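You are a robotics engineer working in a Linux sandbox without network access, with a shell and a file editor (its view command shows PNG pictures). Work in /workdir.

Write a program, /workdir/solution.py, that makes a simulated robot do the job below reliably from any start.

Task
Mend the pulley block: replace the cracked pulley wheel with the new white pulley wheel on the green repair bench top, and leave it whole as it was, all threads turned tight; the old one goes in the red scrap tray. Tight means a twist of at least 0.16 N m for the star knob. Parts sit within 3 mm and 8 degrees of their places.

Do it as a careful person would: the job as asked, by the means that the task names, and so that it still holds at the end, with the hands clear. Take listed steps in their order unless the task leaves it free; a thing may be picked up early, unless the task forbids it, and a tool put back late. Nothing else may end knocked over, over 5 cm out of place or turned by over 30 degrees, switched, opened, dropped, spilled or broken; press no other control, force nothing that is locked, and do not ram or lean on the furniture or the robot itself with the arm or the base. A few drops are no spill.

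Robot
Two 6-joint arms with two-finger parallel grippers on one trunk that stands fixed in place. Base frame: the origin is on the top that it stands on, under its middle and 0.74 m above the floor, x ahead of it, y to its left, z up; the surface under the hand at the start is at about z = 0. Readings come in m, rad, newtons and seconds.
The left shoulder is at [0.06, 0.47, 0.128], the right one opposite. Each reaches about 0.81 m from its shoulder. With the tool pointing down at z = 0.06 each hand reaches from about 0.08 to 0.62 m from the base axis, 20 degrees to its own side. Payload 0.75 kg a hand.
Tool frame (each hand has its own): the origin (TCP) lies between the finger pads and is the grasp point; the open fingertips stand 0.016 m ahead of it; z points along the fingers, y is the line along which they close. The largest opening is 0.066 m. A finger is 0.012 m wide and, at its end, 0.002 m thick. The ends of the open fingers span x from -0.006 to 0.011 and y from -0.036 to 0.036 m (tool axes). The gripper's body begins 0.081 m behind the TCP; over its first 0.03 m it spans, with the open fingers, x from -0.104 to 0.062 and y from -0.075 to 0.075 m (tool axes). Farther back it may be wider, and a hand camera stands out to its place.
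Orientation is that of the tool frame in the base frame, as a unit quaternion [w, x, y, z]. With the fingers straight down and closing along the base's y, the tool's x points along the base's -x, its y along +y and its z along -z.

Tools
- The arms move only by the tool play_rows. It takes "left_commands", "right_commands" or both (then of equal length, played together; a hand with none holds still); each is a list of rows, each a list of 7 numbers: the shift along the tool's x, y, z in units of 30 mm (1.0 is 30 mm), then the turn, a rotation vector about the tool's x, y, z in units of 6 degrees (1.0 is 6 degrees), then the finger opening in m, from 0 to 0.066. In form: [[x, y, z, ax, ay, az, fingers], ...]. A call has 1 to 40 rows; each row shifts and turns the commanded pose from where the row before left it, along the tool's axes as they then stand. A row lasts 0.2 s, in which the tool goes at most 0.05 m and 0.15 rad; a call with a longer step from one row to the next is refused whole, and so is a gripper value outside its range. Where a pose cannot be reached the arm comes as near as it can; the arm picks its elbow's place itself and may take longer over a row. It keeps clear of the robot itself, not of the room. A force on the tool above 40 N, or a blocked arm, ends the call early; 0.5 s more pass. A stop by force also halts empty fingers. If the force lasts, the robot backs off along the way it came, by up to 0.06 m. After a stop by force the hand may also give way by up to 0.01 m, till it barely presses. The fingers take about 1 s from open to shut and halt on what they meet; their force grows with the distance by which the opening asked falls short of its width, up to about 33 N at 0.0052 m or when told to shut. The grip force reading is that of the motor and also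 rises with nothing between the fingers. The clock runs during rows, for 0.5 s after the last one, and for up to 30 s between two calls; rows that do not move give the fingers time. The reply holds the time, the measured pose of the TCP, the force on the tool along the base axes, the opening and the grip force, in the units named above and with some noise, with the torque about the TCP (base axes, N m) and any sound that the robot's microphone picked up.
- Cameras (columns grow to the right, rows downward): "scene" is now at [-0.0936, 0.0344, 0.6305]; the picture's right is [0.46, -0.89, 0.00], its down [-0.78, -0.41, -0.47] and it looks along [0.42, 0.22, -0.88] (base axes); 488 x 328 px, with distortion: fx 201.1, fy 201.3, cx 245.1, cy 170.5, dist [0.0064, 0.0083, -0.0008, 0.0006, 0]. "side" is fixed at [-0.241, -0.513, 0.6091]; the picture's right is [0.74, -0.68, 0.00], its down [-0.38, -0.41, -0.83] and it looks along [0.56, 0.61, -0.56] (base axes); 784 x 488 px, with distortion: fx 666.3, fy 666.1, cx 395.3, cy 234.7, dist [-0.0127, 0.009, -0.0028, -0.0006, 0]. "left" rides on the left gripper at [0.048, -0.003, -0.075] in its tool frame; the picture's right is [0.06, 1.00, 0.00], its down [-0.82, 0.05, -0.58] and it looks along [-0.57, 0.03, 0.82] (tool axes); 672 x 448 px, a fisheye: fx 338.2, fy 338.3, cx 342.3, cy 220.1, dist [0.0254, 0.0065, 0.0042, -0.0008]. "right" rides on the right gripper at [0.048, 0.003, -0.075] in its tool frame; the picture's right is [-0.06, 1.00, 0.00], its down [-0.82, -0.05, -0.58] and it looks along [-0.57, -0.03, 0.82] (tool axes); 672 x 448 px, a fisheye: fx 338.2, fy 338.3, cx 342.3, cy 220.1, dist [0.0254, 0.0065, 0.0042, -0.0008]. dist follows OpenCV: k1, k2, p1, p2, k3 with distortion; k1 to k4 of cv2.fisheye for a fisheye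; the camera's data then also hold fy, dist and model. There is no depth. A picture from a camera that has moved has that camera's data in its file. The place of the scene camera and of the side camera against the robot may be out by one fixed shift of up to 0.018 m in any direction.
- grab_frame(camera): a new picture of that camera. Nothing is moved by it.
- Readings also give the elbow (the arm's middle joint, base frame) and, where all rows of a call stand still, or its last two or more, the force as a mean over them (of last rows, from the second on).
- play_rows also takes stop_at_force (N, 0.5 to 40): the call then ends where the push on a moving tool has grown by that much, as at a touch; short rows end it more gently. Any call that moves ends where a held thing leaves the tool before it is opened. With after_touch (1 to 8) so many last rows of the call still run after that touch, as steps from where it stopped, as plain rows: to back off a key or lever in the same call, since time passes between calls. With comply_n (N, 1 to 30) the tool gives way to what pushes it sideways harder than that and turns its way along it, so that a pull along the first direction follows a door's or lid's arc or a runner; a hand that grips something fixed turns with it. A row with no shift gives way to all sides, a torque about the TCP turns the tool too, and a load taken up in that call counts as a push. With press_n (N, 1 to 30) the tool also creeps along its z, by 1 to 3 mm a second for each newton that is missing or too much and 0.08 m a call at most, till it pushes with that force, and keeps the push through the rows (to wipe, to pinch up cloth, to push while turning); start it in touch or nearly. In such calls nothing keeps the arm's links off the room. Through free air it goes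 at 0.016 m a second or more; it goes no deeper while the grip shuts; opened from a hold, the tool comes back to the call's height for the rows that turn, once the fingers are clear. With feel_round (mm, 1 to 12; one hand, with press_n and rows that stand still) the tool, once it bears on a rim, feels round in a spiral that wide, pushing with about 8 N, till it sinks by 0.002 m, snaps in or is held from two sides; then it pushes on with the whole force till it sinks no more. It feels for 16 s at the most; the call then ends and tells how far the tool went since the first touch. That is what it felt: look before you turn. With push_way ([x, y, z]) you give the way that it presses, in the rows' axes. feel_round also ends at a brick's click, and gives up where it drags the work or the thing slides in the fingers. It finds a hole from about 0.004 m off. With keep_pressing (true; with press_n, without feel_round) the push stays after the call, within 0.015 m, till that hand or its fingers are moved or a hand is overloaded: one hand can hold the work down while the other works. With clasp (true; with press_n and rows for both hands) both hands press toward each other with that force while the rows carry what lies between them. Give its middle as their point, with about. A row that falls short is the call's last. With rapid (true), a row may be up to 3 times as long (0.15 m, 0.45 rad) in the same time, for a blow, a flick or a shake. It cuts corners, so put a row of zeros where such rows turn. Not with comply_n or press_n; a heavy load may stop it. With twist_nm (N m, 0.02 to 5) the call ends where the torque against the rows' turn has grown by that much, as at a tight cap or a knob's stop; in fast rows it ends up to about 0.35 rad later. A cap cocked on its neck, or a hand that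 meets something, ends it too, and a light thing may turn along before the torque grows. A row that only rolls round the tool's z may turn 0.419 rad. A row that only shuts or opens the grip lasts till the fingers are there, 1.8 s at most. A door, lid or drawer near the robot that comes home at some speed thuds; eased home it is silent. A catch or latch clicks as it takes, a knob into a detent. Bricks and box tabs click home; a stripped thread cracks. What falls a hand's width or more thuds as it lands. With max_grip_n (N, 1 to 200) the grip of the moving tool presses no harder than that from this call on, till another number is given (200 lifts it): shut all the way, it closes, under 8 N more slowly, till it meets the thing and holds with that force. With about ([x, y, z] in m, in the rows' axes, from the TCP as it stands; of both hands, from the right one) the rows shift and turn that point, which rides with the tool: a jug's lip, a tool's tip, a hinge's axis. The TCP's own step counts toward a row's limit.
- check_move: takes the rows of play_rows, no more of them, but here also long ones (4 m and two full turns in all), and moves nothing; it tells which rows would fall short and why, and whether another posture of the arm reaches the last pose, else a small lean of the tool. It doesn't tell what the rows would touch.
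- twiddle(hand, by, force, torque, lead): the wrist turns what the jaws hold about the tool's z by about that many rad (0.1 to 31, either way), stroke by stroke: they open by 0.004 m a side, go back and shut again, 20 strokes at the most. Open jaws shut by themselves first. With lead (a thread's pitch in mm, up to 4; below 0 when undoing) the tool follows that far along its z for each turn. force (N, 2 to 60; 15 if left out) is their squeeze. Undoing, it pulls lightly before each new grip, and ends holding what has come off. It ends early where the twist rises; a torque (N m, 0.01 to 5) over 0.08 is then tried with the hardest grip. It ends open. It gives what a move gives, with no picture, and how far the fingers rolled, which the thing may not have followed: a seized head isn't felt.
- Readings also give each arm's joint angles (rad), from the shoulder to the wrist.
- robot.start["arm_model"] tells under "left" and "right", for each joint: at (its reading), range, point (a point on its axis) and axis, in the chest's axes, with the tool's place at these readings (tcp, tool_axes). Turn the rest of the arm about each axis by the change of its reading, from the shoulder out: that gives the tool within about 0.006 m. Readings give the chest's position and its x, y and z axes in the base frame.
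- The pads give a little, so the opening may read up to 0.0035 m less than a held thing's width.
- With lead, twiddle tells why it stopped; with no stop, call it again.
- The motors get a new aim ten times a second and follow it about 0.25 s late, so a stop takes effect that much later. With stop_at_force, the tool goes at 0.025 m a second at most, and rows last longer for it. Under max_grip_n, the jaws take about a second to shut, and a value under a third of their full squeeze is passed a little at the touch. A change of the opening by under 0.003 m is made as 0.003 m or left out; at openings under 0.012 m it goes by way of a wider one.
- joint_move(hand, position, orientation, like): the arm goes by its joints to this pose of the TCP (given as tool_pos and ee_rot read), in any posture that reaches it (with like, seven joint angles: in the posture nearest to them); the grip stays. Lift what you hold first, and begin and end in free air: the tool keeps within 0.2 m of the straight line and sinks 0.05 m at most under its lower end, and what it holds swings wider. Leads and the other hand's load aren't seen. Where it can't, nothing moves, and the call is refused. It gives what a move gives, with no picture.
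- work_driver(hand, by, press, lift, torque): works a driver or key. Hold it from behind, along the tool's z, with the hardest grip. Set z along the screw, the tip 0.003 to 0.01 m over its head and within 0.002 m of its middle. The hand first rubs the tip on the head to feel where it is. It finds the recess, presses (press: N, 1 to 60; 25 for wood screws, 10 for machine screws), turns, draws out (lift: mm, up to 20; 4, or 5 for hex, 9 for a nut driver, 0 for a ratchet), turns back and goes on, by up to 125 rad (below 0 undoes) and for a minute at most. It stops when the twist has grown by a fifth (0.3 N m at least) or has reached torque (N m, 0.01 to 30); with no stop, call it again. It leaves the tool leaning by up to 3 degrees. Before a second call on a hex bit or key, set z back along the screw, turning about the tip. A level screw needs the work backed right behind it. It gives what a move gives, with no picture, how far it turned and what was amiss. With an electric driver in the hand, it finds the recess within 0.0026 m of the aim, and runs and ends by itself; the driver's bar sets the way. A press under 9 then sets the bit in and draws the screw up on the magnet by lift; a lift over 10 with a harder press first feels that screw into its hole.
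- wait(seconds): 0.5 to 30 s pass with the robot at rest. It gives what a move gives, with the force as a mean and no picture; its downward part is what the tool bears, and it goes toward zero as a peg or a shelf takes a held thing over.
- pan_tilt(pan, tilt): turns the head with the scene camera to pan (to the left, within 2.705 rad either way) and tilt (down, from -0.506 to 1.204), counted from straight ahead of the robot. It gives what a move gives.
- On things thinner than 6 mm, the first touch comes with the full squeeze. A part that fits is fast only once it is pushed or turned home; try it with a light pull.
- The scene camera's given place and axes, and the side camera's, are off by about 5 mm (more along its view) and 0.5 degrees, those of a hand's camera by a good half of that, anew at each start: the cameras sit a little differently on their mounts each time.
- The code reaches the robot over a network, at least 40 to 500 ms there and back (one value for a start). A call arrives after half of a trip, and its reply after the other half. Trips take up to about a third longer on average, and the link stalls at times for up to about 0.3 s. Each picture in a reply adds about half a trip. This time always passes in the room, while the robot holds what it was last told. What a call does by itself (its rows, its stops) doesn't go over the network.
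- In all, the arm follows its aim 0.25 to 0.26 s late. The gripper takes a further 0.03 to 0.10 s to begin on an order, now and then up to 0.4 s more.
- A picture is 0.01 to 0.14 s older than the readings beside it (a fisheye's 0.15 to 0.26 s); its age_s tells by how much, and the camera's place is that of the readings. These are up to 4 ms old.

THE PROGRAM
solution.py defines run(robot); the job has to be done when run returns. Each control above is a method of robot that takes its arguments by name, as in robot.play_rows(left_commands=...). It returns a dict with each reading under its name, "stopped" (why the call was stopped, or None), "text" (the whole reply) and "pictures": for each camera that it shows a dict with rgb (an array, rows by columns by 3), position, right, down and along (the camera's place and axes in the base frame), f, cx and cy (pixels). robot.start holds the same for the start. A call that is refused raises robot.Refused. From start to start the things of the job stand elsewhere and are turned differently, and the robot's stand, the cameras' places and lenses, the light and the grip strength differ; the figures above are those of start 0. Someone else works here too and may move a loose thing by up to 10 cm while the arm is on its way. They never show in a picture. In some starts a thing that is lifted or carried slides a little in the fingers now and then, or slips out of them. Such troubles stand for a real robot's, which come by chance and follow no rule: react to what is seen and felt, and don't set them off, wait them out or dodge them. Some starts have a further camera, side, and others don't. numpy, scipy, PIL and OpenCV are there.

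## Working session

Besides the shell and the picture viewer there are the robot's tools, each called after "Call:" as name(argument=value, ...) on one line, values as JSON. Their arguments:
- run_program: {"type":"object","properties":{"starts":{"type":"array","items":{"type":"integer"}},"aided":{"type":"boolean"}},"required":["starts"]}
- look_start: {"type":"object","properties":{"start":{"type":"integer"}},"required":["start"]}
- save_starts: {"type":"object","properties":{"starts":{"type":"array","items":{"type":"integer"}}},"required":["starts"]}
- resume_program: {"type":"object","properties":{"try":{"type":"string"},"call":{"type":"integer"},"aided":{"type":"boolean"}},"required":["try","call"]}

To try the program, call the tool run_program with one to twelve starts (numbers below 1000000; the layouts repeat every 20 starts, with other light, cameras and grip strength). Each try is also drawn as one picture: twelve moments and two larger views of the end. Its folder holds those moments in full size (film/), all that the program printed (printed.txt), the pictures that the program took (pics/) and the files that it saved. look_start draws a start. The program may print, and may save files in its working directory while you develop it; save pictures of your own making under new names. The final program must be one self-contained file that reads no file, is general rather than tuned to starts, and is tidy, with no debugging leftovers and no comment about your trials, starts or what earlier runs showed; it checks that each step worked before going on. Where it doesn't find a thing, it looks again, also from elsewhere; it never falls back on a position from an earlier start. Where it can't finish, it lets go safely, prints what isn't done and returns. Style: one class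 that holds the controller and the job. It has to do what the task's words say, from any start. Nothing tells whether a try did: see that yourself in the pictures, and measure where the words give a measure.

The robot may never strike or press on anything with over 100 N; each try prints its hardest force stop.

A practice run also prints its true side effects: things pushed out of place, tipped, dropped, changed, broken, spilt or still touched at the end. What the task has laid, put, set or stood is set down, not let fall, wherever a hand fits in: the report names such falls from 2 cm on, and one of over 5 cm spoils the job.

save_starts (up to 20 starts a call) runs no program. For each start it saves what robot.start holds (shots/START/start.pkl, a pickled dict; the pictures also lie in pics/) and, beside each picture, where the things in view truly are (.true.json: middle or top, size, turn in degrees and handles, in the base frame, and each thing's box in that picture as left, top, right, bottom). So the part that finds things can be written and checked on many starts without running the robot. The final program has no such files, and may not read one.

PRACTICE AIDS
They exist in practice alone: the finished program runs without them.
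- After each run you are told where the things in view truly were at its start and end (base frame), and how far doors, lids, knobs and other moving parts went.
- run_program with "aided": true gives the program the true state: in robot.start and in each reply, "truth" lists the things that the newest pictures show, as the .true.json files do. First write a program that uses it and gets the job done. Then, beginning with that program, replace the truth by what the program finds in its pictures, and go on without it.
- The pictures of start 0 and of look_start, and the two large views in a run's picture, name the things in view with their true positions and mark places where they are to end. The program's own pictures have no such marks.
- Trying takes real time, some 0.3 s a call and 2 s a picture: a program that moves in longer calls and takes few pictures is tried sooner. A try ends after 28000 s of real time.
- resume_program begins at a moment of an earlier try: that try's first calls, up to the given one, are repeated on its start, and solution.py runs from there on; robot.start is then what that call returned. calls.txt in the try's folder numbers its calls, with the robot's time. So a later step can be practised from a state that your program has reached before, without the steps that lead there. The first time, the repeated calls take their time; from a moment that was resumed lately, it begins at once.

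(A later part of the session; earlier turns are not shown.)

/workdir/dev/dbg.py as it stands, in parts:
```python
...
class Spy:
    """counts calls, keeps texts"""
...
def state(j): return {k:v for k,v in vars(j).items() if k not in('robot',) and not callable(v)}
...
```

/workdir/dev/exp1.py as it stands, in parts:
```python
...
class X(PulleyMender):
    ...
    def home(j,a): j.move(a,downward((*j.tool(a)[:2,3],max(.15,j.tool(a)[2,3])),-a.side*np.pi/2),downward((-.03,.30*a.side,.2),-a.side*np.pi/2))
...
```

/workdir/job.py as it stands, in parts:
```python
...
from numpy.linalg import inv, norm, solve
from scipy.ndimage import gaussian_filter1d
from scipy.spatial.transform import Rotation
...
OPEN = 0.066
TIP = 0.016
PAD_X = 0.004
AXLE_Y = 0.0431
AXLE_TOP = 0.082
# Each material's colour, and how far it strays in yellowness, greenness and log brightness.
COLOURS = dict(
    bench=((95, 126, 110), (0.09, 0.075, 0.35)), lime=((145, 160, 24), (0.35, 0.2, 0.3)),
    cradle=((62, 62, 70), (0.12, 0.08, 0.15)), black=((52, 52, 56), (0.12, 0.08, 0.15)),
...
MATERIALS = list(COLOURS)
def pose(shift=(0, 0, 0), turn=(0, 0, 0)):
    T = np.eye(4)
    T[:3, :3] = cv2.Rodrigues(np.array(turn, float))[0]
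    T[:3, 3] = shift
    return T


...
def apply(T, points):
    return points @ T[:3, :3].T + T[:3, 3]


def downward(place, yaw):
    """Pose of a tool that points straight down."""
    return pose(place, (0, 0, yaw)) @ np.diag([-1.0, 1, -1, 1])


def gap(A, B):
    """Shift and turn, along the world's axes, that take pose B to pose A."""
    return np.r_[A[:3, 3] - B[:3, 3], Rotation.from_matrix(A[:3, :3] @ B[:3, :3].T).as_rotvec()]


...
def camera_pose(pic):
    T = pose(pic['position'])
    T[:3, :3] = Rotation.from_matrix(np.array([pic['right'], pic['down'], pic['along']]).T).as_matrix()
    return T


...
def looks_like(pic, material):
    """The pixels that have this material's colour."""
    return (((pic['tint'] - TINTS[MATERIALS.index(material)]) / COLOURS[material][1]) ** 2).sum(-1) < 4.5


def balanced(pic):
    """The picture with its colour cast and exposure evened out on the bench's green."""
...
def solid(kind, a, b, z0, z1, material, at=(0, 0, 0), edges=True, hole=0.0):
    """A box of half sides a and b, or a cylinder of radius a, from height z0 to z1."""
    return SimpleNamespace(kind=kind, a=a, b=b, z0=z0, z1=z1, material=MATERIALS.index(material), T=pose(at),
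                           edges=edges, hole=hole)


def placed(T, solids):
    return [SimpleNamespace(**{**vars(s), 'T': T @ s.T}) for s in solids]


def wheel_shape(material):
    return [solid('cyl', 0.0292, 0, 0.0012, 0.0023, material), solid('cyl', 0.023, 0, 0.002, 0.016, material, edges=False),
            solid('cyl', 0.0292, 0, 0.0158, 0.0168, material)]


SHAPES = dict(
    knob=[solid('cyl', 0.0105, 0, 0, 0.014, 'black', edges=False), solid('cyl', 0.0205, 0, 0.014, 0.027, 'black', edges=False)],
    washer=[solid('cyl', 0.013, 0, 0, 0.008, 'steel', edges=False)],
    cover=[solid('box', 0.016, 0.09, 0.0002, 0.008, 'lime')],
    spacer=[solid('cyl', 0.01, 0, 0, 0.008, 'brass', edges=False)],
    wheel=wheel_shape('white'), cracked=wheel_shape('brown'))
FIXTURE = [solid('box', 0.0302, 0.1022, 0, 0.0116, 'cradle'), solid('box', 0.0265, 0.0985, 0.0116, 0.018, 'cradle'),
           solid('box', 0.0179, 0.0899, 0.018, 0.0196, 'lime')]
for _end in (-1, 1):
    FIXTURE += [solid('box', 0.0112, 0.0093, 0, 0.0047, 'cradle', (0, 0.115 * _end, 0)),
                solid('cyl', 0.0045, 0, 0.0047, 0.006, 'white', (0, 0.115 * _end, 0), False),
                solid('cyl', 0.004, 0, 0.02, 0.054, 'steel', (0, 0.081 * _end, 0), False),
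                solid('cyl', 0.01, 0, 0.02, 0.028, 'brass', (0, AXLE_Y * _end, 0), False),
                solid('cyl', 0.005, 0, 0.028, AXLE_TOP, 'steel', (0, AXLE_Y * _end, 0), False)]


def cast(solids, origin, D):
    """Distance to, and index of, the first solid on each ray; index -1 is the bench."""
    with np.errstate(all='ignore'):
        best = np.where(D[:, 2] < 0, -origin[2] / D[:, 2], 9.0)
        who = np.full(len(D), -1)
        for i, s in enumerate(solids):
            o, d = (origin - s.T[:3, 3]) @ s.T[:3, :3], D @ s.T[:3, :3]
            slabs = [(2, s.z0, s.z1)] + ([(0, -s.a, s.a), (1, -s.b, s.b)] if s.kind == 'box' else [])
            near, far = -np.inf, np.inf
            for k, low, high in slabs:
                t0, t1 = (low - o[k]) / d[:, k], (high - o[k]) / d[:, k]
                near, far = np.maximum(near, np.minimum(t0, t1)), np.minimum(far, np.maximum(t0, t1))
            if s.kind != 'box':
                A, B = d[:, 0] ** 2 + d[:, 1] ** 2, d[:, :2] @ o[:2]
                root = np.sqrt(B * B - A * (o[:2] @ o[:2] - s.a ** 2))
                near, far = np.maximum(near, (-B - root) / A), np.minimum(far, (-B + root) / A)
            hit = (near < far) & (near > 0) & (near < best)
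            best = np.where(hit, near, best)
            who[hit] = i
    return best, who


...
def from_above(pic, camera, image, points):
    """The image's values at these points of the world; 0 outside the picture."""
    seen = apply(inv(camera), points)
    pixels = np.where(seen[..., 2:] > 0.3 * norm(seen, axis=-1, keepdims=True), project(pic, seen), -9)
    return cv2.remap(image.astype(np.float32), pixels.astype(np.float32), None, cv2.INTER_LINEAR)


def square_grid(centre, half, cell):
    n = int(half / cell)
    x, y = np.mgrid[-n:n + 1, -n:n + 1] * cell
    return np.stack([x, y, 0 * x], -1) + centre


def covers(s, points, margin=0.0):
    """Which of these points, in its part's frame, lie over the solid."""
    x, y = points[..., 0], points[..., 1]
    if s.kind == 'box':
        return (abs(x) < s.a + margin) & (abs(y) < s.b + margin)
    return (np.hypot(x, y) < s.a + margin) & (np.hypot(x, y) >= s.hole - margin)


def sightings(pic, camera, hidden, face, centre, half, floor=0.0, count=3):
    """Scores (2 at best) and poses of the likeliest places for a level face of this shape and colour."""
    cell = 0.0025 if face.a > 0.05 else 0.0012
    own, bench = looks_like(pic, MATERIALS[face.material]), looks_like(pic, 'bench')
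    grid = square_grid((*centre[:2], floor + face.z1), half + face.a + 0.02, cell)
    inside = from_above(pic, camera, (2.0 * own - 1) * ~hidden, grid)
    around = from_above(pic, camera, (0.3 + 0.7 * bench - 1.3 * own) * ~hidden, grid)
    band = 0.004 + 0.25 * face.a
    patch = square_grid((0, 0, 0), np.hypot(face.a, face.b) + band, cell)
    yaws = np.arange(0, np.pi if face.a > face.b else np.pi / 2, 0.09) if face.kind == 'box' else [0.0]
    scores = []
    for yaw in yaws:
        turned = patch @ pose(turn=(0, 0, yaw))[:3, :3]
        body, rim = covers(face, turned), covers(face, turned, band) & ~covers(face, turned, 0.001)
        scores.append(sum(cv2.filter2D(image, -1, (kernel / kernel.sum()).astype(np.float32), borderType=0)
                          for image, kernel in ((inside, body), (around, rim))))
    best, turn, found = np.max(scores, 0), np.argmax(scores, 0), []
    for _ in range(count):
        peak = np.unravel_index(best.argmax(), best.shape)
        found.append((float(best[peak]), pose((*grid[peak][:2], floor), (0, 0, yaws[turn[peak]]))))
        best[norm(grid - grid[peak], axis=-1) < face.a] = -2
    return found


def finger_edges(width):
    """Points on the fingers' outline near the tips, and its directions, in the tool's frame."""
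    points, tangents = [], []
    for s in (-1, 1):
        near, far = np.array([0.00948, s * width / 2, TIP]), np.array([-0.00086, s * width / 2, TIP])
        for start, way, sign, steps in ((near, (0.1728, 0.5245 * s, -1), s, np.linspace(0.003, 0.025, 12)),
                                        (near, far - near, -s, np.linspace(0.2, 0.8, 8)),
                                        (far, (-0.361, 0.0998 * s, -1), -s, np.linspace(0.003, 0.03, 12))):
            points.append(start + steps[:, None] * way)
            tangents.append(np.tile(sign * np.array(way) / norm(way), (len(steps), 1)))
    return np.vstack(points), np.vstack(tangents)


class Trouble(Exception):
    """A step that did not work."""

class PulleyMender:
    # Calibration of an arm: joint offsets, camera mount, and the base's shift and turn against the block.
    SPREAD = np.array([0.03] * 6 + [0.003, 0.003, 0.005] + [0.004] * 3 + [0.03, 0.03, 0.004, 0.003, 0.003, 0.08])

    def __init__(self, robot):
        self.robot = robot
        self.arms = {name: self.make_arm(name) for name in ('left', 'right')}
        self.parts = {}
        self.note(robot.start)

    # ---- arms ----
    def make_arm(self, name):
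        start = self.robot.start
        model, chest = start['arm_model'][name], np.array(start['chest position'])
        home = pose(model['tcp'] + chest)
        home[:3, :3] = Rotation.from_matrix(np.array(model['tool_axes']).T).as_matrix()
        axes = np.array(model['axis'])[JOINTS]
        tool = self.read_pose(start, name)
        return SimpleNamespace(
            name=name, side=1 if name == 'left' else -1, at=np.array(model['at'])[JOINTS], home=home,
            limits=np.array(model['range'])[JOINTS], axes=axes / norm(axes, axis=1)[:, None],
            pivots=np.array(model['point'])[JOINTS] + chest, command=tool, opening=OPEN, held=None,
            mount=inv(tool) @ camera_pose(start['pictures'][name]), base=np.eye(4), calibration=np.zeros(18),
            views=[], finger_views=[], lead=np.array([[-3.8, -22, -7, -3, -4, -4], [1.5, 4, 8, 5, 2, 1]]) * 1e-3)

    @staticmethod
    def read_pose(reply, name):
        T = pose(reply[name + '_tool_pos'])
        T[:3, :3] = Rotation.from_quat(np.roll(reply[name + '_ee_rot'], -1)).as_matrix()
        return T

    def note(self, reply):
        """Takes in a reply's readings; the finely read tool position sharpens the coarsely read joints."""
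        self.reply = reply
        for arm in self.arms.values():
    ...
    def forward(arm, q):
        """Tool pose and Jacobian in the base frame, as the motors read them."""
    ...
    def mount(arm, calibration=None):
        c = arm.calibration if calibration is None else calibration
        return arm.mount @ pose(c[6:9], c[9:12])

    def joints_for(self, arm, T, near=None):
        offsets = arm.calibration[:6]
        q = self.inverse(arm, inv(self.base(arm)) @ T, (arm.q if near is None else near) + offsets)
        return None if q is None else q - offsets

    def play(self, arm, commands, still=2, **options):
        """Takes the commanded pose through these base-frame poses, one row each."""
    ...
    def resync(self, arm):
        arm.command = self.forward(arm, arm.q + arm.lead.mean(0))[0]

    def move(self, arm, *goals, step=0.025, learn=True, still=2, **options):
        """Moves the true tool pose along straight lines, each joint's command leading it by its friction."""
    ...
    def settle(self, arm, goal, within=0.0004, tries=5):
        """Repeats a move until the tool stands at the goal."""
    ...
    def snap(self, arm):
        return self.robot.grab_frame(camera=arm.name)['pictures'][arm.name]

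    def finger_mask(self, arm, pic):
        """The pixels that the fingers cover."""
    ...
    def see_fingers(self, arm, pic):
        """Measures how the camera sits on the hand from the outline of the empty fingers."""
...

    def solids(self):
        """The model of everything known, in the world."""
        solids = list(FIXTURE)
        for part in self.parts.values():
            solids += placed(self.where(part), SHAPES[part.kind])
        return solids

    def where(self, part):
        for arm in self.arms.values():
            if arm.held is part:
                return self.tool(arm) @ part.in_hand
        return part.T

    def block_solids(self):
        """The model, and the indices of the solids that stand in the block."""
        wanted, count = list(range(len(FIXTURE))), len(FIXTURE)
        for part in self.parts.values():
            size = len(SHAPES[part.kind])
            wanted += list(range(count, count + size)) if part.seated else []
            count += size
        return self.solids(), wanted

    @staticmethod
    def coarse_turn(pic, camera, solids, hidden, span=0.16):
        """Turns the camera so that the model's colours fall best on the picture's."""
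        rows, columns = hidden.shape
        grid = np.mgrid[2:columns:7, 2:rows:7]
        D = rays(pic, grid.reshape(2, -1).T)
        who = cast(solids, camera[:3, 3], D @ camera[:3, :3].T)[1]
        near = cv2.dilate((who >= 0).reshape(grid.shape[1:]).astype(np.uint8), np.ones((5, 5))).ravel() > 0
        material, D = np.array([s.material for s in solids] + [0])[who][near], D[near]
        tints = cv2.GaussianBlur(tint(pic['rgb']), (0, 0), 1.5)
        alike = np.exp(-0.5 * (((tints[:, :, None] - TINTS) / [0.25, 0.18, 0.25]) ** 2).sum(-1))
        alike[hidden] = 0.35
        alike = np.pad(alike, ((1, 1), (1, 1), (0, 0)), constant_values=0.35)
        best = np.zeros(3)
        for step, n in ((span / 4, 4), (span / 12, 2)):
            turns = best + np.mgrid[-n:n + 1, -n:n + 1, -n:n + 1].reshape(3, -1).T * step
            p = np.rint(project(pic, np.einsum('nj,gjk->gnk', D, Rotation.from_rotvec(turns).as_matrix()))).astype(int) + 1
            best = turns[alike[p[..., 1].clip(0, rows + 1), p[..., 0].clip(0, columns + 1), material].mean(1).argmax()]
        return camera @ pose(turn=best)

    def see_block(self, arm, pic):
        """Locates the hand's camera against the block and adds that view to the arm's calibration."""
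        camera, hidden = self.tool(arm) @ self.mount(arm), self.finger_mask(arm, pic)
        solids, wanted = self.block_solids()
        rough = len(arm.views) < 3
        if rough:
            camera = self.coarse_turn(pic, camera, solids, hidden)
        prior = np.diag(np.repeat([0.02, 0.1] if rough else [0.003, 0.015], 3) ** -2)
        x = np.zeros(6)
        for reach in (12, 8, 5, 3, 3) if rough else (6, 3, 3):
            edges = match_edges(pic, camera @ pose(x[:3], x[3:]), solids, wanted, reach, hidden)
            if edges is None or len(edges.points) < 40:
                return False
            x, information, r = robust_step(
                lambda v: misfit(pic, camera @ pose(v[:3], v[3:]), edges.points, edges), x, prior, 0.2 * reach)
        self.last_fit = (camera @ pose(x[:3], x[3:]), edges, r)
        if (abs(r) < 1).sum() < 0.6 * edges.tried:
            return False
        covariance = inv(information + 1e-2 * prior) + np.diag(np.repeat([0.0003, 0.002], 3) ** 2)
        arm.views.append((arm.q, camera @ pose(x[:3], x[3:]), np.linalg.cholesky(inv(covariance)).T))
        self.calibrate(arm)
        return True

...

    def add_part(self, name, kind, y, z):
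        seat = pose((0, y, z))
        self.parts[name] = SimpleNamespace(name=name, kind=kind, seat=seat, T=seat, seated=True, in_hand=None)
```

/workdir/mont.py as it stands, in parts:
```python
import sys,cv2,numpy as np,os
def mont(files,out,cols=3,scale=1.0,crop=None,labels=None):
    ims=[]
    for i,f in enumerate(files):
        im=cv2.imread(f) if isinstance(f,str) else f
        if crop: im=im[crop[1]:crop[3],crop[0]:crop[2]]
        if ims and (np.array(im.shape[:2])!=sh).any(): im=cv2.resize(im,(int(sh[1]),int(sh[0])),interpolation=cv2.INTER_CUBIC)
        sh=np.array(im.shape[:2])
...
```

```bash
cd /workdir; python3 - <<'E'
s=open('job.py').read()
s=s.replace("from scipy.ndimage import gaussian_filter1d","from scipy.ndimage import distance_transform_edt, gaussian_filter1d, maximum_filter1d")
s=s.replace("np.arange(0, np.pi if face.a > face.b else np.pi / 2, 0.09)","np.radians(np.arange(0, 180 if face.a > face.b else 90, 5))")
s=s.replace("AXLE_TOP = 0.082\n","AXLE_TOP = 0.082\nSTROKE = 5 * np.pi / 3\nPITCH = 0.0015\n")
s=s.replace('''def gap(A, B):''','''def raised(T, height):
    return pose((0, 0, height)) @ T


def heading(T):
    """Yaw of a part, or of a tool that points down."""
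    return np.arctan2(-T[0, 1], T[1, 1])


def gap(A, B):''')
a=s.index("SHAPES = dict(");b=s.index("def cast(")
s=s[:a]+'''SHAPES = dict(
    knob=[solid('cyl', 0.0105, 0, 0, 0.014, 'black', edges=False), solid('cyl', 0.0195, 0, 0.014, 0.027, 'black')],
    washer=[solid('cyl', 0.013, 0, 0, 0.008, 'steel', hole=0.0062)],
    cover=[solid('box', 0.09, 0.016, 0.0002, 0.008, 'lime')],
    spacer=[solid('cyl', 0.01, 0, 0, 0.008, 'brass', hole=0.0062)],
    wheel=wheel_shape('white'), cracked=wheel_shape('brown'),
    tray=[solid('box', a, b, 0, 0.032, 'red', (x, y, 0)) for k in (-0.061, 0.061)
          for a, b, x, y in ((0.0015, 0.0625, k, 0), (0.0625, 0.0015, 0, k))] + [solid('box', 0.06, 0.06, 0, 0.004, 'red')],
    plate=[solid('box', 0.0179, 0.0899, 0.018, 0.0196, 'lime')])
CRADLE = [solid('box', 0.0302, 0.1022, 0, 0.0116, 'cradle'), solid('box', 0.0265, 0.0985, 0.0116, 0.018, 'cradle')]
for _end in (-1, 1):
    CRADLE += [solid('box', 0.0112, 0.0093, 0, 0.0047, 'cradle', (0, 0.115 * _end, 0)),
               solid('cyl', 0.0045, 0, 0.0047, 0.006, 'white', (0, 0.115 * _end, 0), False)]
    SHAPES['plate'] += [solid('cyl', 0.004, 0, 0.02, 0.054, 'steel', (0, 0.081 * _end, 0), False),
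                        solid('cyl', 0.01, 0, 0.02, 0.028, 'brass', (0, AXLE_Y * _end, 0), False),
                        solid('cyl', 0.005, 0, 0.028, AXLE_TOP, 'steel', (0, AXLE_Y * _end, 0), False)]
FACES = {kind: solids[-1] for kind, solids in SHAPES.items()}
FACES['tray'] = solid('box', 0.0625, 0.0625, 0, 0.026, 'red')


def grip_on(opening, width, height=0.018, offset=PAD_X, symmetry=np.pi / 12):
    """How a part is taken: across its own y, the TCP this high over its foot and this far off its axis."""
    return SimpleNamespace(opening=opening, width=width, symmetry=symmetry,
                           tool=downward((0, 0, height), 0) @ pose((-offset, 0, 0)))


GRIPS = dict(knob=grip_on(0.05, 0.0347, 0.024, 0, np.pi / 3), washer=grip_on(0.042, 0.0252),
             cover=grip_on(0.048, 0.0312, symmetry=np.pi), spacer=grip_on(0.036, 0.0192),
             wheel=grip_on(OPEN, 0.0562), cracked=grip_on(OPEN, 0.0562))


'''+s[b:]
s=s.replace("solid('cyl', 0.0292, 0, 0.0158, 0.0168, material)]","solid('cyl', 0.0292, 0, 0.0158, 0.0168, material, hole=0.011)]")
s=s.replace('''def finger_edges(width):''','''def tops(solids):
    """Points on the upper faces of solids."""
    points = []
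    for s in solids:
        x, y = np.meshgrid(*(np.linspace(-r, r, 3 + int(r / 0.003)) for r in (s.a, s.b or s.a)))
        top = np.stack([x, y, 0 * x + s.z1], -1).reshape(-1, 3)
        points.append(apply(s.T, top[covers(s, top, 0.001)]))
    return np.vstack(points)


def hand_clearance(T, opening, points):
    """Least sideways distance of the hand from those points that reach higher than its fingertips."""
    x, y, z = apply(inv(T), points).T
    depth = TIP + 0.006 - z
    body = depth > 0.08
    beside = np.maximum(np.where(body, -0.104, -0.001 - 0.36 * depth) - x, x - np.where(body, 0.07, 0.01 + 0.18 * depth))
    wide = np.where(body, 0.075, opening / 2 + np.interp(depth, [0.005, 0.03, 0.055], [0.002, 0.015, 0.042]))
    return np.hypot(beside.clip(0), (abs(y) - wide).clip(0))[depth > 0].min(initial=1)


def part_clearance(T, kind, points):
    """Least sideways distance of a part from those points that reach higher than its foot."""
    x, y, z = apply(inv(T), points).T
    face = FACES[kind]
    away = np.hypot((abs(x) - face.a).clip(0), (abs(y) - face.b).clip(0)) if face.b else np.hypot(x, y) - face.a
    return away[z > -0.006].min(initial=1)


def finger_edges(width):''')
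s=s.replace("        self.parts = {}\n        self.note","        self.parts = {}\n        self.clutter = np.zeros((0, 3))\n        self.note")
s=s.replace("            name=name, side=1 if name == 'left' else -1,","            name=name, side=1 if name == 'left' else -1, roll_sign=np.sign(axes[5] @ home[:3, 2]),\n           ")
s=s.replace("        arm.command = self.forward(arm, arm.q + arm.lead.mean(0))[0]","        arm.command = self.read_pose(self.reply, arm.name)")
s=s.replace("        return self.robot.grab_frame(camera=arm.name)['pictures'][arm.name]","        return balanced(self.robot.grab_frame(camera=arm.name)['pictures'][arm.name])\n\n    def camera(self, arm):\n        return self.tool(arm) @ self.mount(arm)")
a=s.index("    def solids(self):");b=s.index("    def where(self")
s=s[:a]+'''    def solids(self, without=()):
        """The model of everything known, in the world."""
        return CRADLE + [s for part in self.parts.values() if part not in without
                         for s in placed(self.where(part), SHAPES[part.kind])]

'''+s[b:]
a=s.index("    def block_solids(self):");b=s.index("    @staticmethod\n    def coarse_turn")
s=s[:a]+s[b:]
s=s.replace("def coarse_turn(pic, camera, solids, hidden, span=0.16):","def coarse_turn(pic, camera, solids, hidden, span):")
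s=s.replace("        for step, n in ((span / 4, 4), (span / 12, 2)):","        for step, n in ((0.04, span), (0.0133, 2)):")
s=s.replace("np.mgrid[-n:n + 1, -n:n + 1, -n:n + 1].reshape(3, -1).T * step","np.mgrid[-n:n + 1, -n:n + 1, -min(n, 4):min(n, 4) + 1].reshape(3, -1).T * step")
s=s.replace('''        camera, hidden = self.tool(arm) @ self.mount(arm), self.finger_mask(arm, pic)
        solids, wanted = self.block_solids()
''','''        camera, hidden = self.camera(arm), self.finger_mask(arm, pic)
        solids = self.solids(without=[part for part in self.parts.values() if not part.seated])
        wanted = [i for i, s in enumerate(solids) if MATERIALS[s.material] in ('lime', 'cradle')]
''').replace("self.coarse_turn(pic, camera, solids, hidden)","self.coarse_turn(pic, camera, solids, hidden, 4 if arm.views else 7)")
a=s.index("    def add_part(")
s=s[:a]+'''    # ---- the bench ----

    def add_part(self, name, kind, T, seated=True):
        self.parts[name] = Part(name, kind, T, seated)
        return self.parts[name]

    def survey(self):
        """Finds the block, the tray, the new wheel and the free bench with the scene camera."""
        for pan, tilt in ((0, 1.0), (0.4, 0.8), (-0.4, 0.8)):
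            self.note(self.robot.pan_tilt(pan=pan, tilt=tilt))
            pic = balanced(self.robot.grab_frame(camera='scene')['pictures']['scene'])
            camera, nothing = camera_pose(pic), np.zeros(pic['rgb'].shape[:2], bool)
            found = [sightings(pic, camera, nothing, FACES[kind], (0.25, 0), 0.42, floor)[0]
                     for kind, floor in (('cover', 0.054), ('tray', 0), ('wheel', 0))]
            if min(score for score, _ in found) > 0.85:
                break
            for arm in self.arms.values():
                self.rest(arm)
        else:
            raise Trouble('the block, the tray and the new wheel were not all seen')
        block = found[0][1]
        world = inv(pose((*block[:2, 3], 0), (0, 0, heading(block) - np.pi / 2)))
        for arm in self.arms.values():
            arm.base = world
        self.add_part('plate', 'plate', pose())
        self.add_part('cover', 'cover', pose((0, 0, 0.054), (0, 0, np.pi / 2)))
        for end in (-1, 1):
            for kind, z in (('wheel', 0.028), ('spacer', 0.046), ('washer', 0.062), ('knob', 0.071)):
                self.add_part((kind, end), kind, pose((0, end * AXLE_Y, z), (0, 0, np.pi / 2)))
        self.add_part('tray', 'tray', world @ found[1][1], False)
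        self.add_part('new wheel', 'wheel', world @ found[2][1], False)
        self.map_bench(pic, world @ camera)

    def map_bench(self, pic, camera):
        """Notes where the bench is bare, and takes all else that is not a part for a steep heap."""
        cell = 0.006
        grid = square_grid((0, 0, 0), 0.55, cell)
        green = from_above(pic, camera, 2.0 * looks_like(pic, 'bench') - 1, grid)
        ways = (grid - camera[:3, 3]).reshape(-1, 3)
        known = cast(self.solids(), camera[:3, 3], ways / norm(ways, axis=1)[:, None])[1].reshape(green.shape) >= 0
        strange = (green < 0) & (distance_transform_edt(~known) > 4)
        strange = cv2.morphologyEx(strange.astype(np.uint8), cv2.MORPH_OPEN, np.ones((2, 2))) > 0
        depth = distance_transform_edt(strange) * cell
        heaps = (grid + (0.015 + 2.7 * depth)[..., None] * [0, 0, 1])[strange & (depth < 0.1)]
        base = self.base(self.arms['left'])
        columns = [solid('cyl', 0.055, 0, 0, 0.2, 'black', (*at[:2], 0))
                   for at in [self.robot.start['chest position']] + [arm.pivots[0] for arm in self.arms.values()]]
        self.clutter = np.vstack([heaps, tops(placed(base, columns))])
        self.spots = grid[::2, ::2][distance_transform_edt((green != 0) & ~strange)[::2, ::2] * cell > 0.035]

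    def obstacles(self, without=()):
        held = [arm.held for arm in self.arms.values()]
        return np.vstack([self.clutter, tops(self.solids(without=[*without, *held]))])

    def stretch(self, arm, T):
        """Distance from the shoulder to the wrist with the tool at this pose."""
        return norm(apply(T, np.array([0, 0, -0.2])) - apply(self.base(arm), arm.pivots[1]))

    def posture(self, arm, T):
        """Joint readings that reach a pose comfortably, or None."""
        if self.stretch(arm, T) > 0.588:
            return None
        x, y = (apply(inv(self.base(arm)), T[:3, 3]) - arm.pivots[0])[:2]
        seed = arm.at.copy()
        seed[0] += np.arctan2(y, x) - np.arctan2(*(arm.home[:3, 3] - arm.pivots[0])[1::-1])
        spin = heading(self.base(arm) @ self.forward(arm, seed)[0]) - heading(T)
        seed[5] = (seed[5] + arm.roll_sign * spin + np.pi) % (2 * np.pi) - np.pi
        q = self.joints_for(arm, T, seed)
        return q if q is not None and abs(q[5]) < 2.2 else None

    def clearance(self, arm, T, points):
        room = hand_clearance(T, arm.width if arm.held else arm.opening, points)
        return min(room, part_clearance(T @ arm.held.in_hand, arm.held.kind, points)) if arm.held else room

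    def travel(self, arm, goal, within=None):
        """Takes the hand, pointing down, over all that stands in the way to the goal."""
        start, q, points = self.tool(arm), self.posture(arm, goal), self.obstacles()
        if q is None:
            raise Trouble(f'a place is out of reach of the {arm.name} arm')
        spin = q[0] - arm.q[0] - arm.roll_sign * (q[5] - arm.q[5])
        spin += (heading(goal) - heading(start) - spin + np.pi) % (2 * np.pi) - np.pi
        way = goal[:3, 3] - start[:3, 3]
        count = int(np.ceil(max(norm(way[:2]) / 0.022, abs(spin) / 0.11, 1)))
        path = []
        for share in np.arange(count + 1) / count:
            T = downward(start[:3, 3] + share * way, heading(start) + share * spin)
            T[2, 3] = max(T[2, 3], TIP + 0.04)
            while T[2, 3] < 0.14 and self.clearance(arm, raised(T, -0.005), points) < 0.012:
                T[2, 3] += 0.005
            path.append(T)
        for T, height in zip(path, maximum_filter1d([T[2, 3] for T in path], 3)):
            T[2, 3] = height
        self.move(arm, *path, goal)
        if within:
            self.settle(arm, goal, within)

    def rest(self, arm):
        """Takes an arm out of the way, to its own side."""
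        place = apply(self.base(arm), arm.pivots[0] * [1, 1, 0] + [0.2, -0.08 * arm.side, 0.2])
        if norm(self.tool(arm)[:3, 3] - place) > 0.03:
            self.travel(arm, downward(place, heading(self.base(arm)) - arm.side * np.pi / 4))

    def call_on(self, arm):
        for other in self.arms.values():
            if other is not arm:
                self.rest(other)

    def learn_arm(self, arm):
        """Calibrates an arm from views of the block."""
        self.call_on(arm)
        self.see_fingers(arm, balanced(self.robot.start['pictures'][arm.name]))
        s, along = arm.side, -arm.side * np.pi / 2
        views = [((0, 0.09, 0.18), 0), ((-0.09, 0.03, 0.15), 1.57), ((0, 0.16, 0.1), 0), ((0.03, 0.09, 0.15), -0.6),
                 ((0, 0, 0.135), 0), ((-0.05, 0.1, 0.2), 0.6), ((-0.03, 0.14, 0.14), 0.3), ((0.02, 0.05, 0.18), -0.3)]
        for (x, y, z), turn in views:
            goals = (downward((x, s * (y + k), z), along + s * turn) for k in np.arange(0, 0.2, 0.01))
            goal = next((T for T in goals if self.stretch(arm, T) < 0.57), None)
            if goal is not None:
                self.travel(arm, goal)
                pic = self.snap(arm)
                self.see_fingers(arm, pic)
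                self.see_block(arm, pic)
            if len(arm.views) >= 5 and arm.finger_views:
                return
        raise Trouble(f'the {arm.name} hand did not get a good sight of the block')

    def grasps(self, arm, kind, T):
        """The hand's reachable poses on a part that stands at T, the best first."""
        grip, options = GRIPS[kind], []
        points = self.obstacles(without=[part for part in self.parts.values() if part.T is T])
        for turn in np.arange(0, 2 * np.pi - 0.01, grip.symmetry):
            G = T @ pose(turn=(0, 0, turn)) @ grip.tool
            q = self.posture(arm, raised(G, 0.04))
            if q is not None:
                options.append((min(hand_clearance(G, grip.opening, points), 0.02) - 0.003 * abs(q[5]), G))
        return [G for _, G in sorted(options, key=lambda option: -option[0])]

    def over_seat(self, arm, part):
        """The hand's pose on a part in its seat, with the fingers across the block."""
        seat = self.parts['plate'].T @ part.seat
        return downward(seat[:3, 3], heading(seat) - (arm.side + 1) * np.pi / 2) @ np.diag([-1.0, 1, -1, 1])

    def free_spot(self, part, arms):
        """The pose nearest to the block where these arms can put a part down and take it again."""
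        points, grip = self.obstacles(without=[part]), GRIPS[part.kind]
        spots = self.spots[norm(self.spots, axis=1).argsort()]
        for room, turn in ((0.024, 0), (0.024, np.pi / 2), (0.012, 0), (0.012, np.pi / 2)):
            for spot in spots[:2500]:
                poses = [pose(spot, (0, 0, arm.side * (turn - np.pi / 2))) for arm in arms]
                if all(0.2 < self.stretch(arm, raised(T @ grip.tool, 0.08)) < 0.555 and
                       part_clearance(T, part.kind, points) > 1.5 * room and
                       hand_clearance(T @ grip.tool, grip.opening, points) > room for arm, T in zip(arms, poses)):
                    return poses[0]
        raise Trouble('there is no room on the bench')

    # ---- handling ----

    def take(self, arm, part, G):
        """Comes down on a part from just above it and grips it."""
        grip = GRIPS[part.kind]
        self.move(arm, raised(G, 0.003), step=0.012)
        self.settle(arm, G, 0.0006, 3)
        self.close_on(arm, part)

    def close_on(self, arm, part):
        grip = GRIPS[part.kind]
        if abs(self.grip(arm, 0, max_grip_n=20) - grip.width) > 0.003:
            self.grip(arm, grip.opening)
            raise Trouble(f'the fingers did not close on the {part.kind}')
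        x, _, z = apply(inv(self.tool(arm)), part.T[:3, 3])
        part.in_hand, part.seated, arm.held = pose((x, 0, z)) @ np.diag([-1.0, 1, -1, 1]), False, part
        self.see_held(arm)

    def let_go(self, arm, floor):
        """Opens the fingers and draws them up clear of the part, which stands at this height."""
        part = arm.held
        T = self.where(part)
        part.T, arm.held = pose((*T[:2, 3], floor), (0, 0, heading(T))), None
        self.move(arm, raised(self.tool(arm), 0.0003), learn=False, still=0)
        self.grip(arm, GRIPS[part.kind].opening)
        top = max(floor + FACES[part.kind].z1, AXLE_TOP if part.seated else 0.032)
        self.move(arm, raised(self.tool(arm), top + TIP + 0.012 - self.tool(arm)[2, 3]), step=0.012)

    def hand_for(self, arm, T):
        """The tool's pose that brings the held part to T."""
        return T @ inv(arm.held.in_hand)

    def set_down(self, arm, T):
        """Lowers the held part until it stands at T."""
        goal = self.hand_for(arm, T)
        self.move(arm, raised(goal, 0.005), step=0.008, learn=False)
        for depth in (0.0015, 0.003, 0.005):
            if self.move(arm, raised(goal, -depth), step=0.004, learn=False)[2] < -0.001:
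                break
        return self.where(arm.held)[2, 3] - T[2, 3]

    def park(self, arm, *takers):
        part = arm.held
        T = self.free_spot(part, [arm, *takers])
        self.travel(arm, self.hand_for(arm, raised(T, 0.045)))
        self.see_held(arm)
        self.set_down(arm, T)
        self.let_go(arm, 0)
        self.locate(arm, part)

    def fetch(self, arm, part):
        """Picks a part up from the bench."""
        self.call_on(arm)
        for _ in range(5):
            options, before = self.grasps(arm, part.kind, part.T), part.T
            if not options:
                raise Trouble(f'the {part.kind} is out of reach of the {arm.name} arm')
            arm.opening = GRIPS[part.kind].opening
            self.travel(arm, raised(options[0], 0.04))
            if not self.locate(arm, part):
                self.search(part)
            elif norm(part.T[:3, 3] - before[:3, 3]) < 0.012:
                G = min(self.grasps(arm, part.kind, part.T), key=lambda G: norm(gap(G, self.tool(arm))[3:]))
                if GRIPS[part.kind].symmetry < 0.5:
                    G = pose(part.T[:3, 3] - before[:3, 3]) @ options[0]
                self.settle(arm, raised(G, FACES[part.kind].z1 + 0.012), 0.001)
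                return self.take(arm, part, G)
        raise Trouble(f'the {part.kind} does not stay in one place')

    def take_off(self, arm, part):
        """Takes a part off its axle."""
        self.call_on(arm)
        arm.opening = GRIPS[part.kind].opening
        G = self.over_seat(arm, part) @ GRIPS[part.kind].tool
        top = max(AXLE_TOP, part.T[2, 3] + FACES[part.kind].z1)
        self.travel(arm, raised(G, top + TIP + 0.012 - G[2, 3]), 0.001)
        self.see_plate(arm)
        G = self.over_seat(arm, part) @ GRIPS[part.kind].tool
        if part.kind == 'knob':
            self.unscrew(arm, part, G)
        else:
            self.take(arm, part, G)
        self.move(arm, raised(self.tool(arm), AXLE_TOP + 0.012 - self.where(part)[2, 3]), step=0.006, learn=False)
        self.see_held(arm)

    def thread_on(self, arm, target):
        """Brings the held part's hole over the axle's end and down around it."""
        part = arm.held
        over = raised(target(), AXLE_TOP + 0.009 - part.seat[2, 3])
        self.settle(arm, self.hand_for(arm, over), 0.001)
        self.see_plate(arm)
        self.see_held(arm)
        over = raised(target(), AXLE_TOP - part.seat[2, 3])
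        self.settle(arm, self.hand_for(arm, raised(over, 0.003)), 0.0005)
        for depth in (0.003, 0.006):
            self.move(arm, self.hand_for(arm, raised(over, -depth)), step=0.003, learn=False)
        return AXLE_TOP - self.where(part)[2, 3]

    def fit(self, arm):
        """Puts the held part on its axle."""
        part = arm.held
        self.travel(arm, self.hand_for(arm, raised(self.over_seat(arm, part), AXLE_TOP + 0.013 - part.seat[2, 3])))
        if self.thread_on(arm, lambda: self.over_seat(arm, part)) < 0.003:
            raise Trouble(f'the {part.kind} did not go on its axle')
        self.set_down(arm, self.over_seat(arm, part))
        part.seated = True
        self.let_go(arm, part.seat[2, 3])
        self.see_plate(arm)

    # ---- knobs ----

    def roll(self, arm, angle, rise=0.0):
        """Commanded poses that roll the tool about its own axis, clockwise from above, while it rises."""
        count = int(np.ceil(abs(angle) / 0.41))
        return [arm.command @ pose((0, 0, -rise))] + [arm.command @ pose((0, 0, -rise), (0, 0, angle * (k + 1) / count))
                                                       for k in range(count)]

    def wind(self, arm, way):
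        """Rolls the hand by whole lobes to where a stroke in this direction begins."""
        angle = -way * STROKE / 2 - arm.roll_sign * arm.q[5]
        angle = np.round(angle / (np.pi / 3)) * np.pi / 3
        if abs(arm.roll_sign * arm.q[5] + angle) > 3.0:
            angle += way * np.pi / 3
        self.play(arm, self.roll(arm, angle), still=1)
        return angle

    def stroke(self, arm, angle, **options):
        arm.opening = 0.028
        self.play(arm, self.roll(arm, angle), still=1, max_grip_n=15, **options)

    def back(self, arm, angle):
        arm.opening = 0.048
        self.play(arm, [arm.command] + self.roll(arm, angle, angle * PITCH / (2 * np.pi)), still=0)

    def unscrew(self, arm, part, G):
        self.move(arm, G, step=0.01)
        self.settle(arm, G, 0.0006, 3)
        self.wind(arm, -1)
        for k in range(8):
            if k:
                self.back(arm, STROKE)
            self.stroke(arm, -STROKE)
        part.T = raised(self.parts['plate'].T @ part.seat, 0.009)
        self.close_on(arm, part)

    def screw_on(self, arm):
        part = arm.held
        self.travel(arm, self.hand_for(arm, raised(self.over_seat(arm, part), AXLE_TOP + 0.013 - part.seat[2, 3])))
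        turn = pose(turn=(0, 0, -self.wind(arm, 1)))
        self.thread_on(arm, lambda: self.over_seat(arm, part) @ turn)
        self.play(arm, self.roll(arm, STROKE), still=1)
        arm.held, part.seated = None, True
        part.T = raised(self.parts['plate'].T @ part.seat, 0.008)
        for k in range(8):
            self.back(arm, -STROKE)
            if k == 0:
                self.settle(arm, downward((*part.T[:2, 3], part.T[2, 3] + 0.024), heading(self.tool(arm))), 0.0007, 3)
            try:
                self.stroke(arm, STROKE if k < 6 else 0.01, twist_nm=0.15)
            except Trouble:
                break
            if k == 6:
                break
        for _ in range(40):
            self.play(arm, self.roll(arm, 0.2 if abs(self.reply[arm.name + '_ft_torque'][2]) < 0.1 else 0.06)[1:], still=1)
            print('twist', self.reply[arm.name + '_ft_torque'][2], arm.q[5])
            if self.reply[arm.name + '_ft_torque'][2] > 0.29:
                break
        part.T = self.parts['plate'].T @ part.seat
        self.play(arm, self.roll(arm, -0.03)[1:], still=1)
        self.grip(arm, 0.05)
        self.move(arm, raised(self.tool(arm), 0.035), step=0.012)
        self.see_plate(arm)

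    # ---- the job ----

    def scrap(self, arm):
        tray = self.parts['tray']
        for _ in range(4):
            before = tray.T
            G = self.grasps(arm, 'cracked', pose(tray.T[:3, 3] + [0, 0, 0.004]))[0]
            self.travel(arm, raised(G, 0.07))
            if self.locate(arm, tray) and norm(tray.T[:3, 3] - before[:3, 3]) < 0.012:
                break
        T = pose(tray.T[:3, 3] + [0, 0, 0.004], (0, 0, heading(G)))
        self.settle(arm, self.hand_for(arm, raised(T, 0.04)), 0.002)
        self.set_down(arm, T)
        self.let_go(arm, 0.004)
        self.see_plate(arm)

    def prepare(self):
        self.survey()
        ends = [downward((0, end * AXLE_Y, 0.13), 0) for end in (-1, 1)]
        self.main, self.helper = sorted(self.arms.values(), key=lambda arm: max(self.stretch(arm, T) for T in ends))
        self.learn_arm(self.helper)
        self.learn_arm(self.main)
        self.end = -1
        self.parts['wheel', self.end].kind = 'cracked'
        self.parts['new wheel'].seat = self.parts['wheel', self.end].seat
'''
s=s.replace('''class PulleyMender:''','''class Part:
    """A thing on the bench: where it is, and where it sits in the block."""

    def __init__(self, name, kind, T, seated):
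        self.name, self.kind, self.T, self.seat, self.seated, self.in_hand = name, kind, T, T, seated, None


class PulleyMender:''')
open('job.py','w').write(s)
E
cat > dev/exp3.py <<'E'
from dbg import *
import time
NAMES=dict(knob='star knob',washer='thick washer',cover='cover plate',wheel='white pulley',cracked='cracked',tray='scrap tray',spacer='spacer')
class X(PulleyMender):
    def snap(j,a):
        raw=j.robot.grab_frame(camera=a.name)['pictures'][a.name];tag=sys._getframe(1).f_code.co_name+':'+sys._getframe(2).f_code.co_name
        pickle.dump(dict(pic=raw,state={k:v for k,v in state(j).items() if k not in('spots','clutter','last_fit')},tag=tag,arm=a.name,truth=j.robot.truth),open(f'look{j.robot.n:03d}.pkl','wb'))
        return balanced(raw)
    def ck(j,tag):
        pickle.dump(state(j),open(f'state{j.robot.n:03d}.pkl','wb'));print('CHECKPOINT',j.robot.n,tag,'clock',j.reply['clock'],'wall',round(time.time()-j.t0),flush=True)
    def show(j,a,tag=''): print('  ',j.robot.n,tag,'tcp',j.tool(a)[:3,3]*1e3,'w',a.width,'F',j.reply[a.name+'_force'],'q6',round(a.q[5],2))
    def true(j,part):
        c=[t for t in j.robot.truth if NAMES[part.kind] in t['name'] and 'centre' in t]
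        if not c: return None
        W=j.where(part);t=min(c,key=lambda t:norm(np.array(t['centre'])-[.25,j.yb,0]-W[:3,3]))
        return pose(np.array(t['centre'])-[.25,j.yb,t['size'][2]/2],(0,0,np.radians(t['yaw']))),t['tilt']
    def see_block(j,a,pic):
        b=j.tool(a);ok=super().see_block(a,pic);print('  block',j.robot.n,a.name,ok,gap(j.tool(a),b)*1e3,len(j.last_fit[2]),j.last_fit[1].tried);return ok
    def set_down(j,a,T):
        r=super().set_down(a,T);j.show(a,'set down %.1f'%(r*1e3));return r
    def thread_on(j,a,t):
        r=super().thread_on(a,t);j.show(a,'threaded %.1f'%(r*1e3));return r
    def close_on(j,a,p):
        j.show(a,'before grip');super().close_on(a,p);j.show(a,'gripped %s'%(p.in_hand[:3,3]*1e3))
class A(X):
    def see_held(j,a):
        j.snap(a);t=j.true(a.held)
        if t: print('   held',j.robot.n,a.held.name,'true-model',(t[0][:3,3]-j.where(a.held)[:3,3])*1e3,'tilt',t[1])
    def see_plate(j,a): j.snap(a)
    def locate(j,a,p):
        pic=j.snap(a);t=j.true(p)
        if t is None:
            f=sightings(pic,j.camera(a),j.finger_mask(a,pic),FACES[p.kind],p.T[:2,3],.05);print('   sight',f[0][0],(f[0][1][:3,3]-p.T[:3,3])*1e3)
            if f[0][0]>.8: p.T=f[0][1]
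            return True
        print('   locate',j.robot.n,p.name,'true-model',(t[0][:3,3]-p.T[:3,3])*1e3,'tilt',t[1]);p.T=t[0];p.T[2,3]=0;return True
def setup(robot,cls):
    robot=Spy(robot);j=cls(robot);j.t0=time.time()
    if 'truth' in robot.start: j.yb=[t for t in robot.start['truth'] if t['name']=='axle plate'][0]['centre'][1]
    return j
def resume(robot,path,cls):
    n=int(path[-7:-4]);robot=Spy(robot,n);j=cls.__new__(cls);vars(j).update(pickle.load(open('/workdir/runs/'+path,'rb')));j.robot=robot;j.t0=time.time();return j
def steps(j,first=0):
    P=j.parts;m,h=j.main,j.helper;e=j.end;far=-m.side;S=[]
    def off(k): j.take_off(m,P[k]);j.park(m)
    for k in(('knob',far),('knob',-far),('washer',far),('washer',-far),'cover',('spacer',e)): S.append((f'off {k}',lambda k=k:off(k)))
    def scrap():
        p=P['wheel',e];j.take_off(m,p);a=m
        if j.stretch(m,downward(P['tray'].T[:3,3]+[0,0,.1],0))>.56: j.park(m,h);j.fetch(h,p);a=h
        j.scrap(a)
    def new():
        p=P['new wheel']
        if j.stretch(m,downward(p.T[:3,3]+[0,0,.08],0))>.56: j.fetch(h,p);j.park(h,m)
        j.fetch(m,p);j.fit(m)
    S+=[('scrap',scrap),('new',new)]
    def on(k): j.fetch(m,P[k]);(j.screw_on if k[0]=='knob' else j.fit)(m)
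    for k in(('spacer',e),'cover',('washer',far),('washer',-far),('knob',far),('knob',-far)): S.append((f'on {k}',lambda k=k:on(k)))
    for i,(n,f) in list(enumerate(S))[first:]: f();j.ck(f'{i} {n}')
    j.rest(m);j.rest(h)
E
cat > solution.py <<'E'
import sys; sys.path[:0]=['/workdir','/workdir/dev']
from exp3 import *
def run(robot):
    j=setup(robot,A);j.prepare();j.ck('prepared')
    print({k:p.T[:2,3]*1e3 for k,p in j.parts.items() if not p.seated},len(j.spots),len(j.clutter))
    steps(j)
E
cat > dev/fake.py <<'E'
# offline check of the planning on the saved starts
from dbg import *
from mont import mont
import time
class R:
    Refused=Exception
    def __init__(s,n): s.start=pickle.load(open(f'/workdir/shots/{n}/start.pkl','rb'))
    def pan_tilt(s,**k): return s.start
    def grab_frame(s,camera): return s.start
ims=[]
for n in map(int,sys.argv[1:]):
    j=PulleyMender(R(n));j.survey();t0=time.time()
    ends = [downward((0, end * AXLE_Y, 0.13), 0) for end in (-1, 1)]
    m,h=sorted(j.arms.values(), key=lambda arm: max(j.stretch(arm, T) for T in ends));P=j.parts;far=-m.side
    P['wheel',-1].kind='cracked';out=[]
    for k,arms in [(k,[m]) for k in(('knob',far),('knob',-far),('washer',far),('washer',-far),'cover',('spacer',-1))]+[(('wheel',-1),[m,h])]:
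        P[k].T=j.free_spot(P[k],arms);P[k].seated=False
    g=[(len(j.grasps(a,'wheel',P['new wheel'].T)),round(j.stretch(a,downward(P['tray'].T[:3,3]+[0,0,.1],0)),2)) for a in(m,h)]
    print(n,m.name,max(j.stretch(m,T) for T in ends),g,m.roll_sign,time.time()-t0)
    im=np.full((330,450,3),255,np.uint8);px=lambda p:(int(225-p[1]*500),int(160-p[0]*500))
    for p in j.spots: cv2.circle(im,px(p),0,(0,200,0),1)
    for p in j.obstacles(): cv2.circle(im,px(p),1,(int(min(255,p[2]*2000)),0,int(max(0,255-p[2]*2000))),-1)
    ims.append(im)
mont(ims,'/workdir/view/a.png',4,1,None,sys.argv[1:])
E
cd dev; python3 fake.py 0 2 4 8 9 10 11 13 15 16 18 19
```

```text
Traceback (most recent call last):
  File "/workdir/dev/fake.py", line 17, in <module>
    P[k].T=j.free_spot(P[k],arms);P[k].seated=False
           ~~~~~~~~~~~^^^^^^^^^^^
  File "/workdir/job.py", line 806, in free_spot
    raise Trouble('there is no room on the bench')
job.Trouble: there is no room on the bench
```

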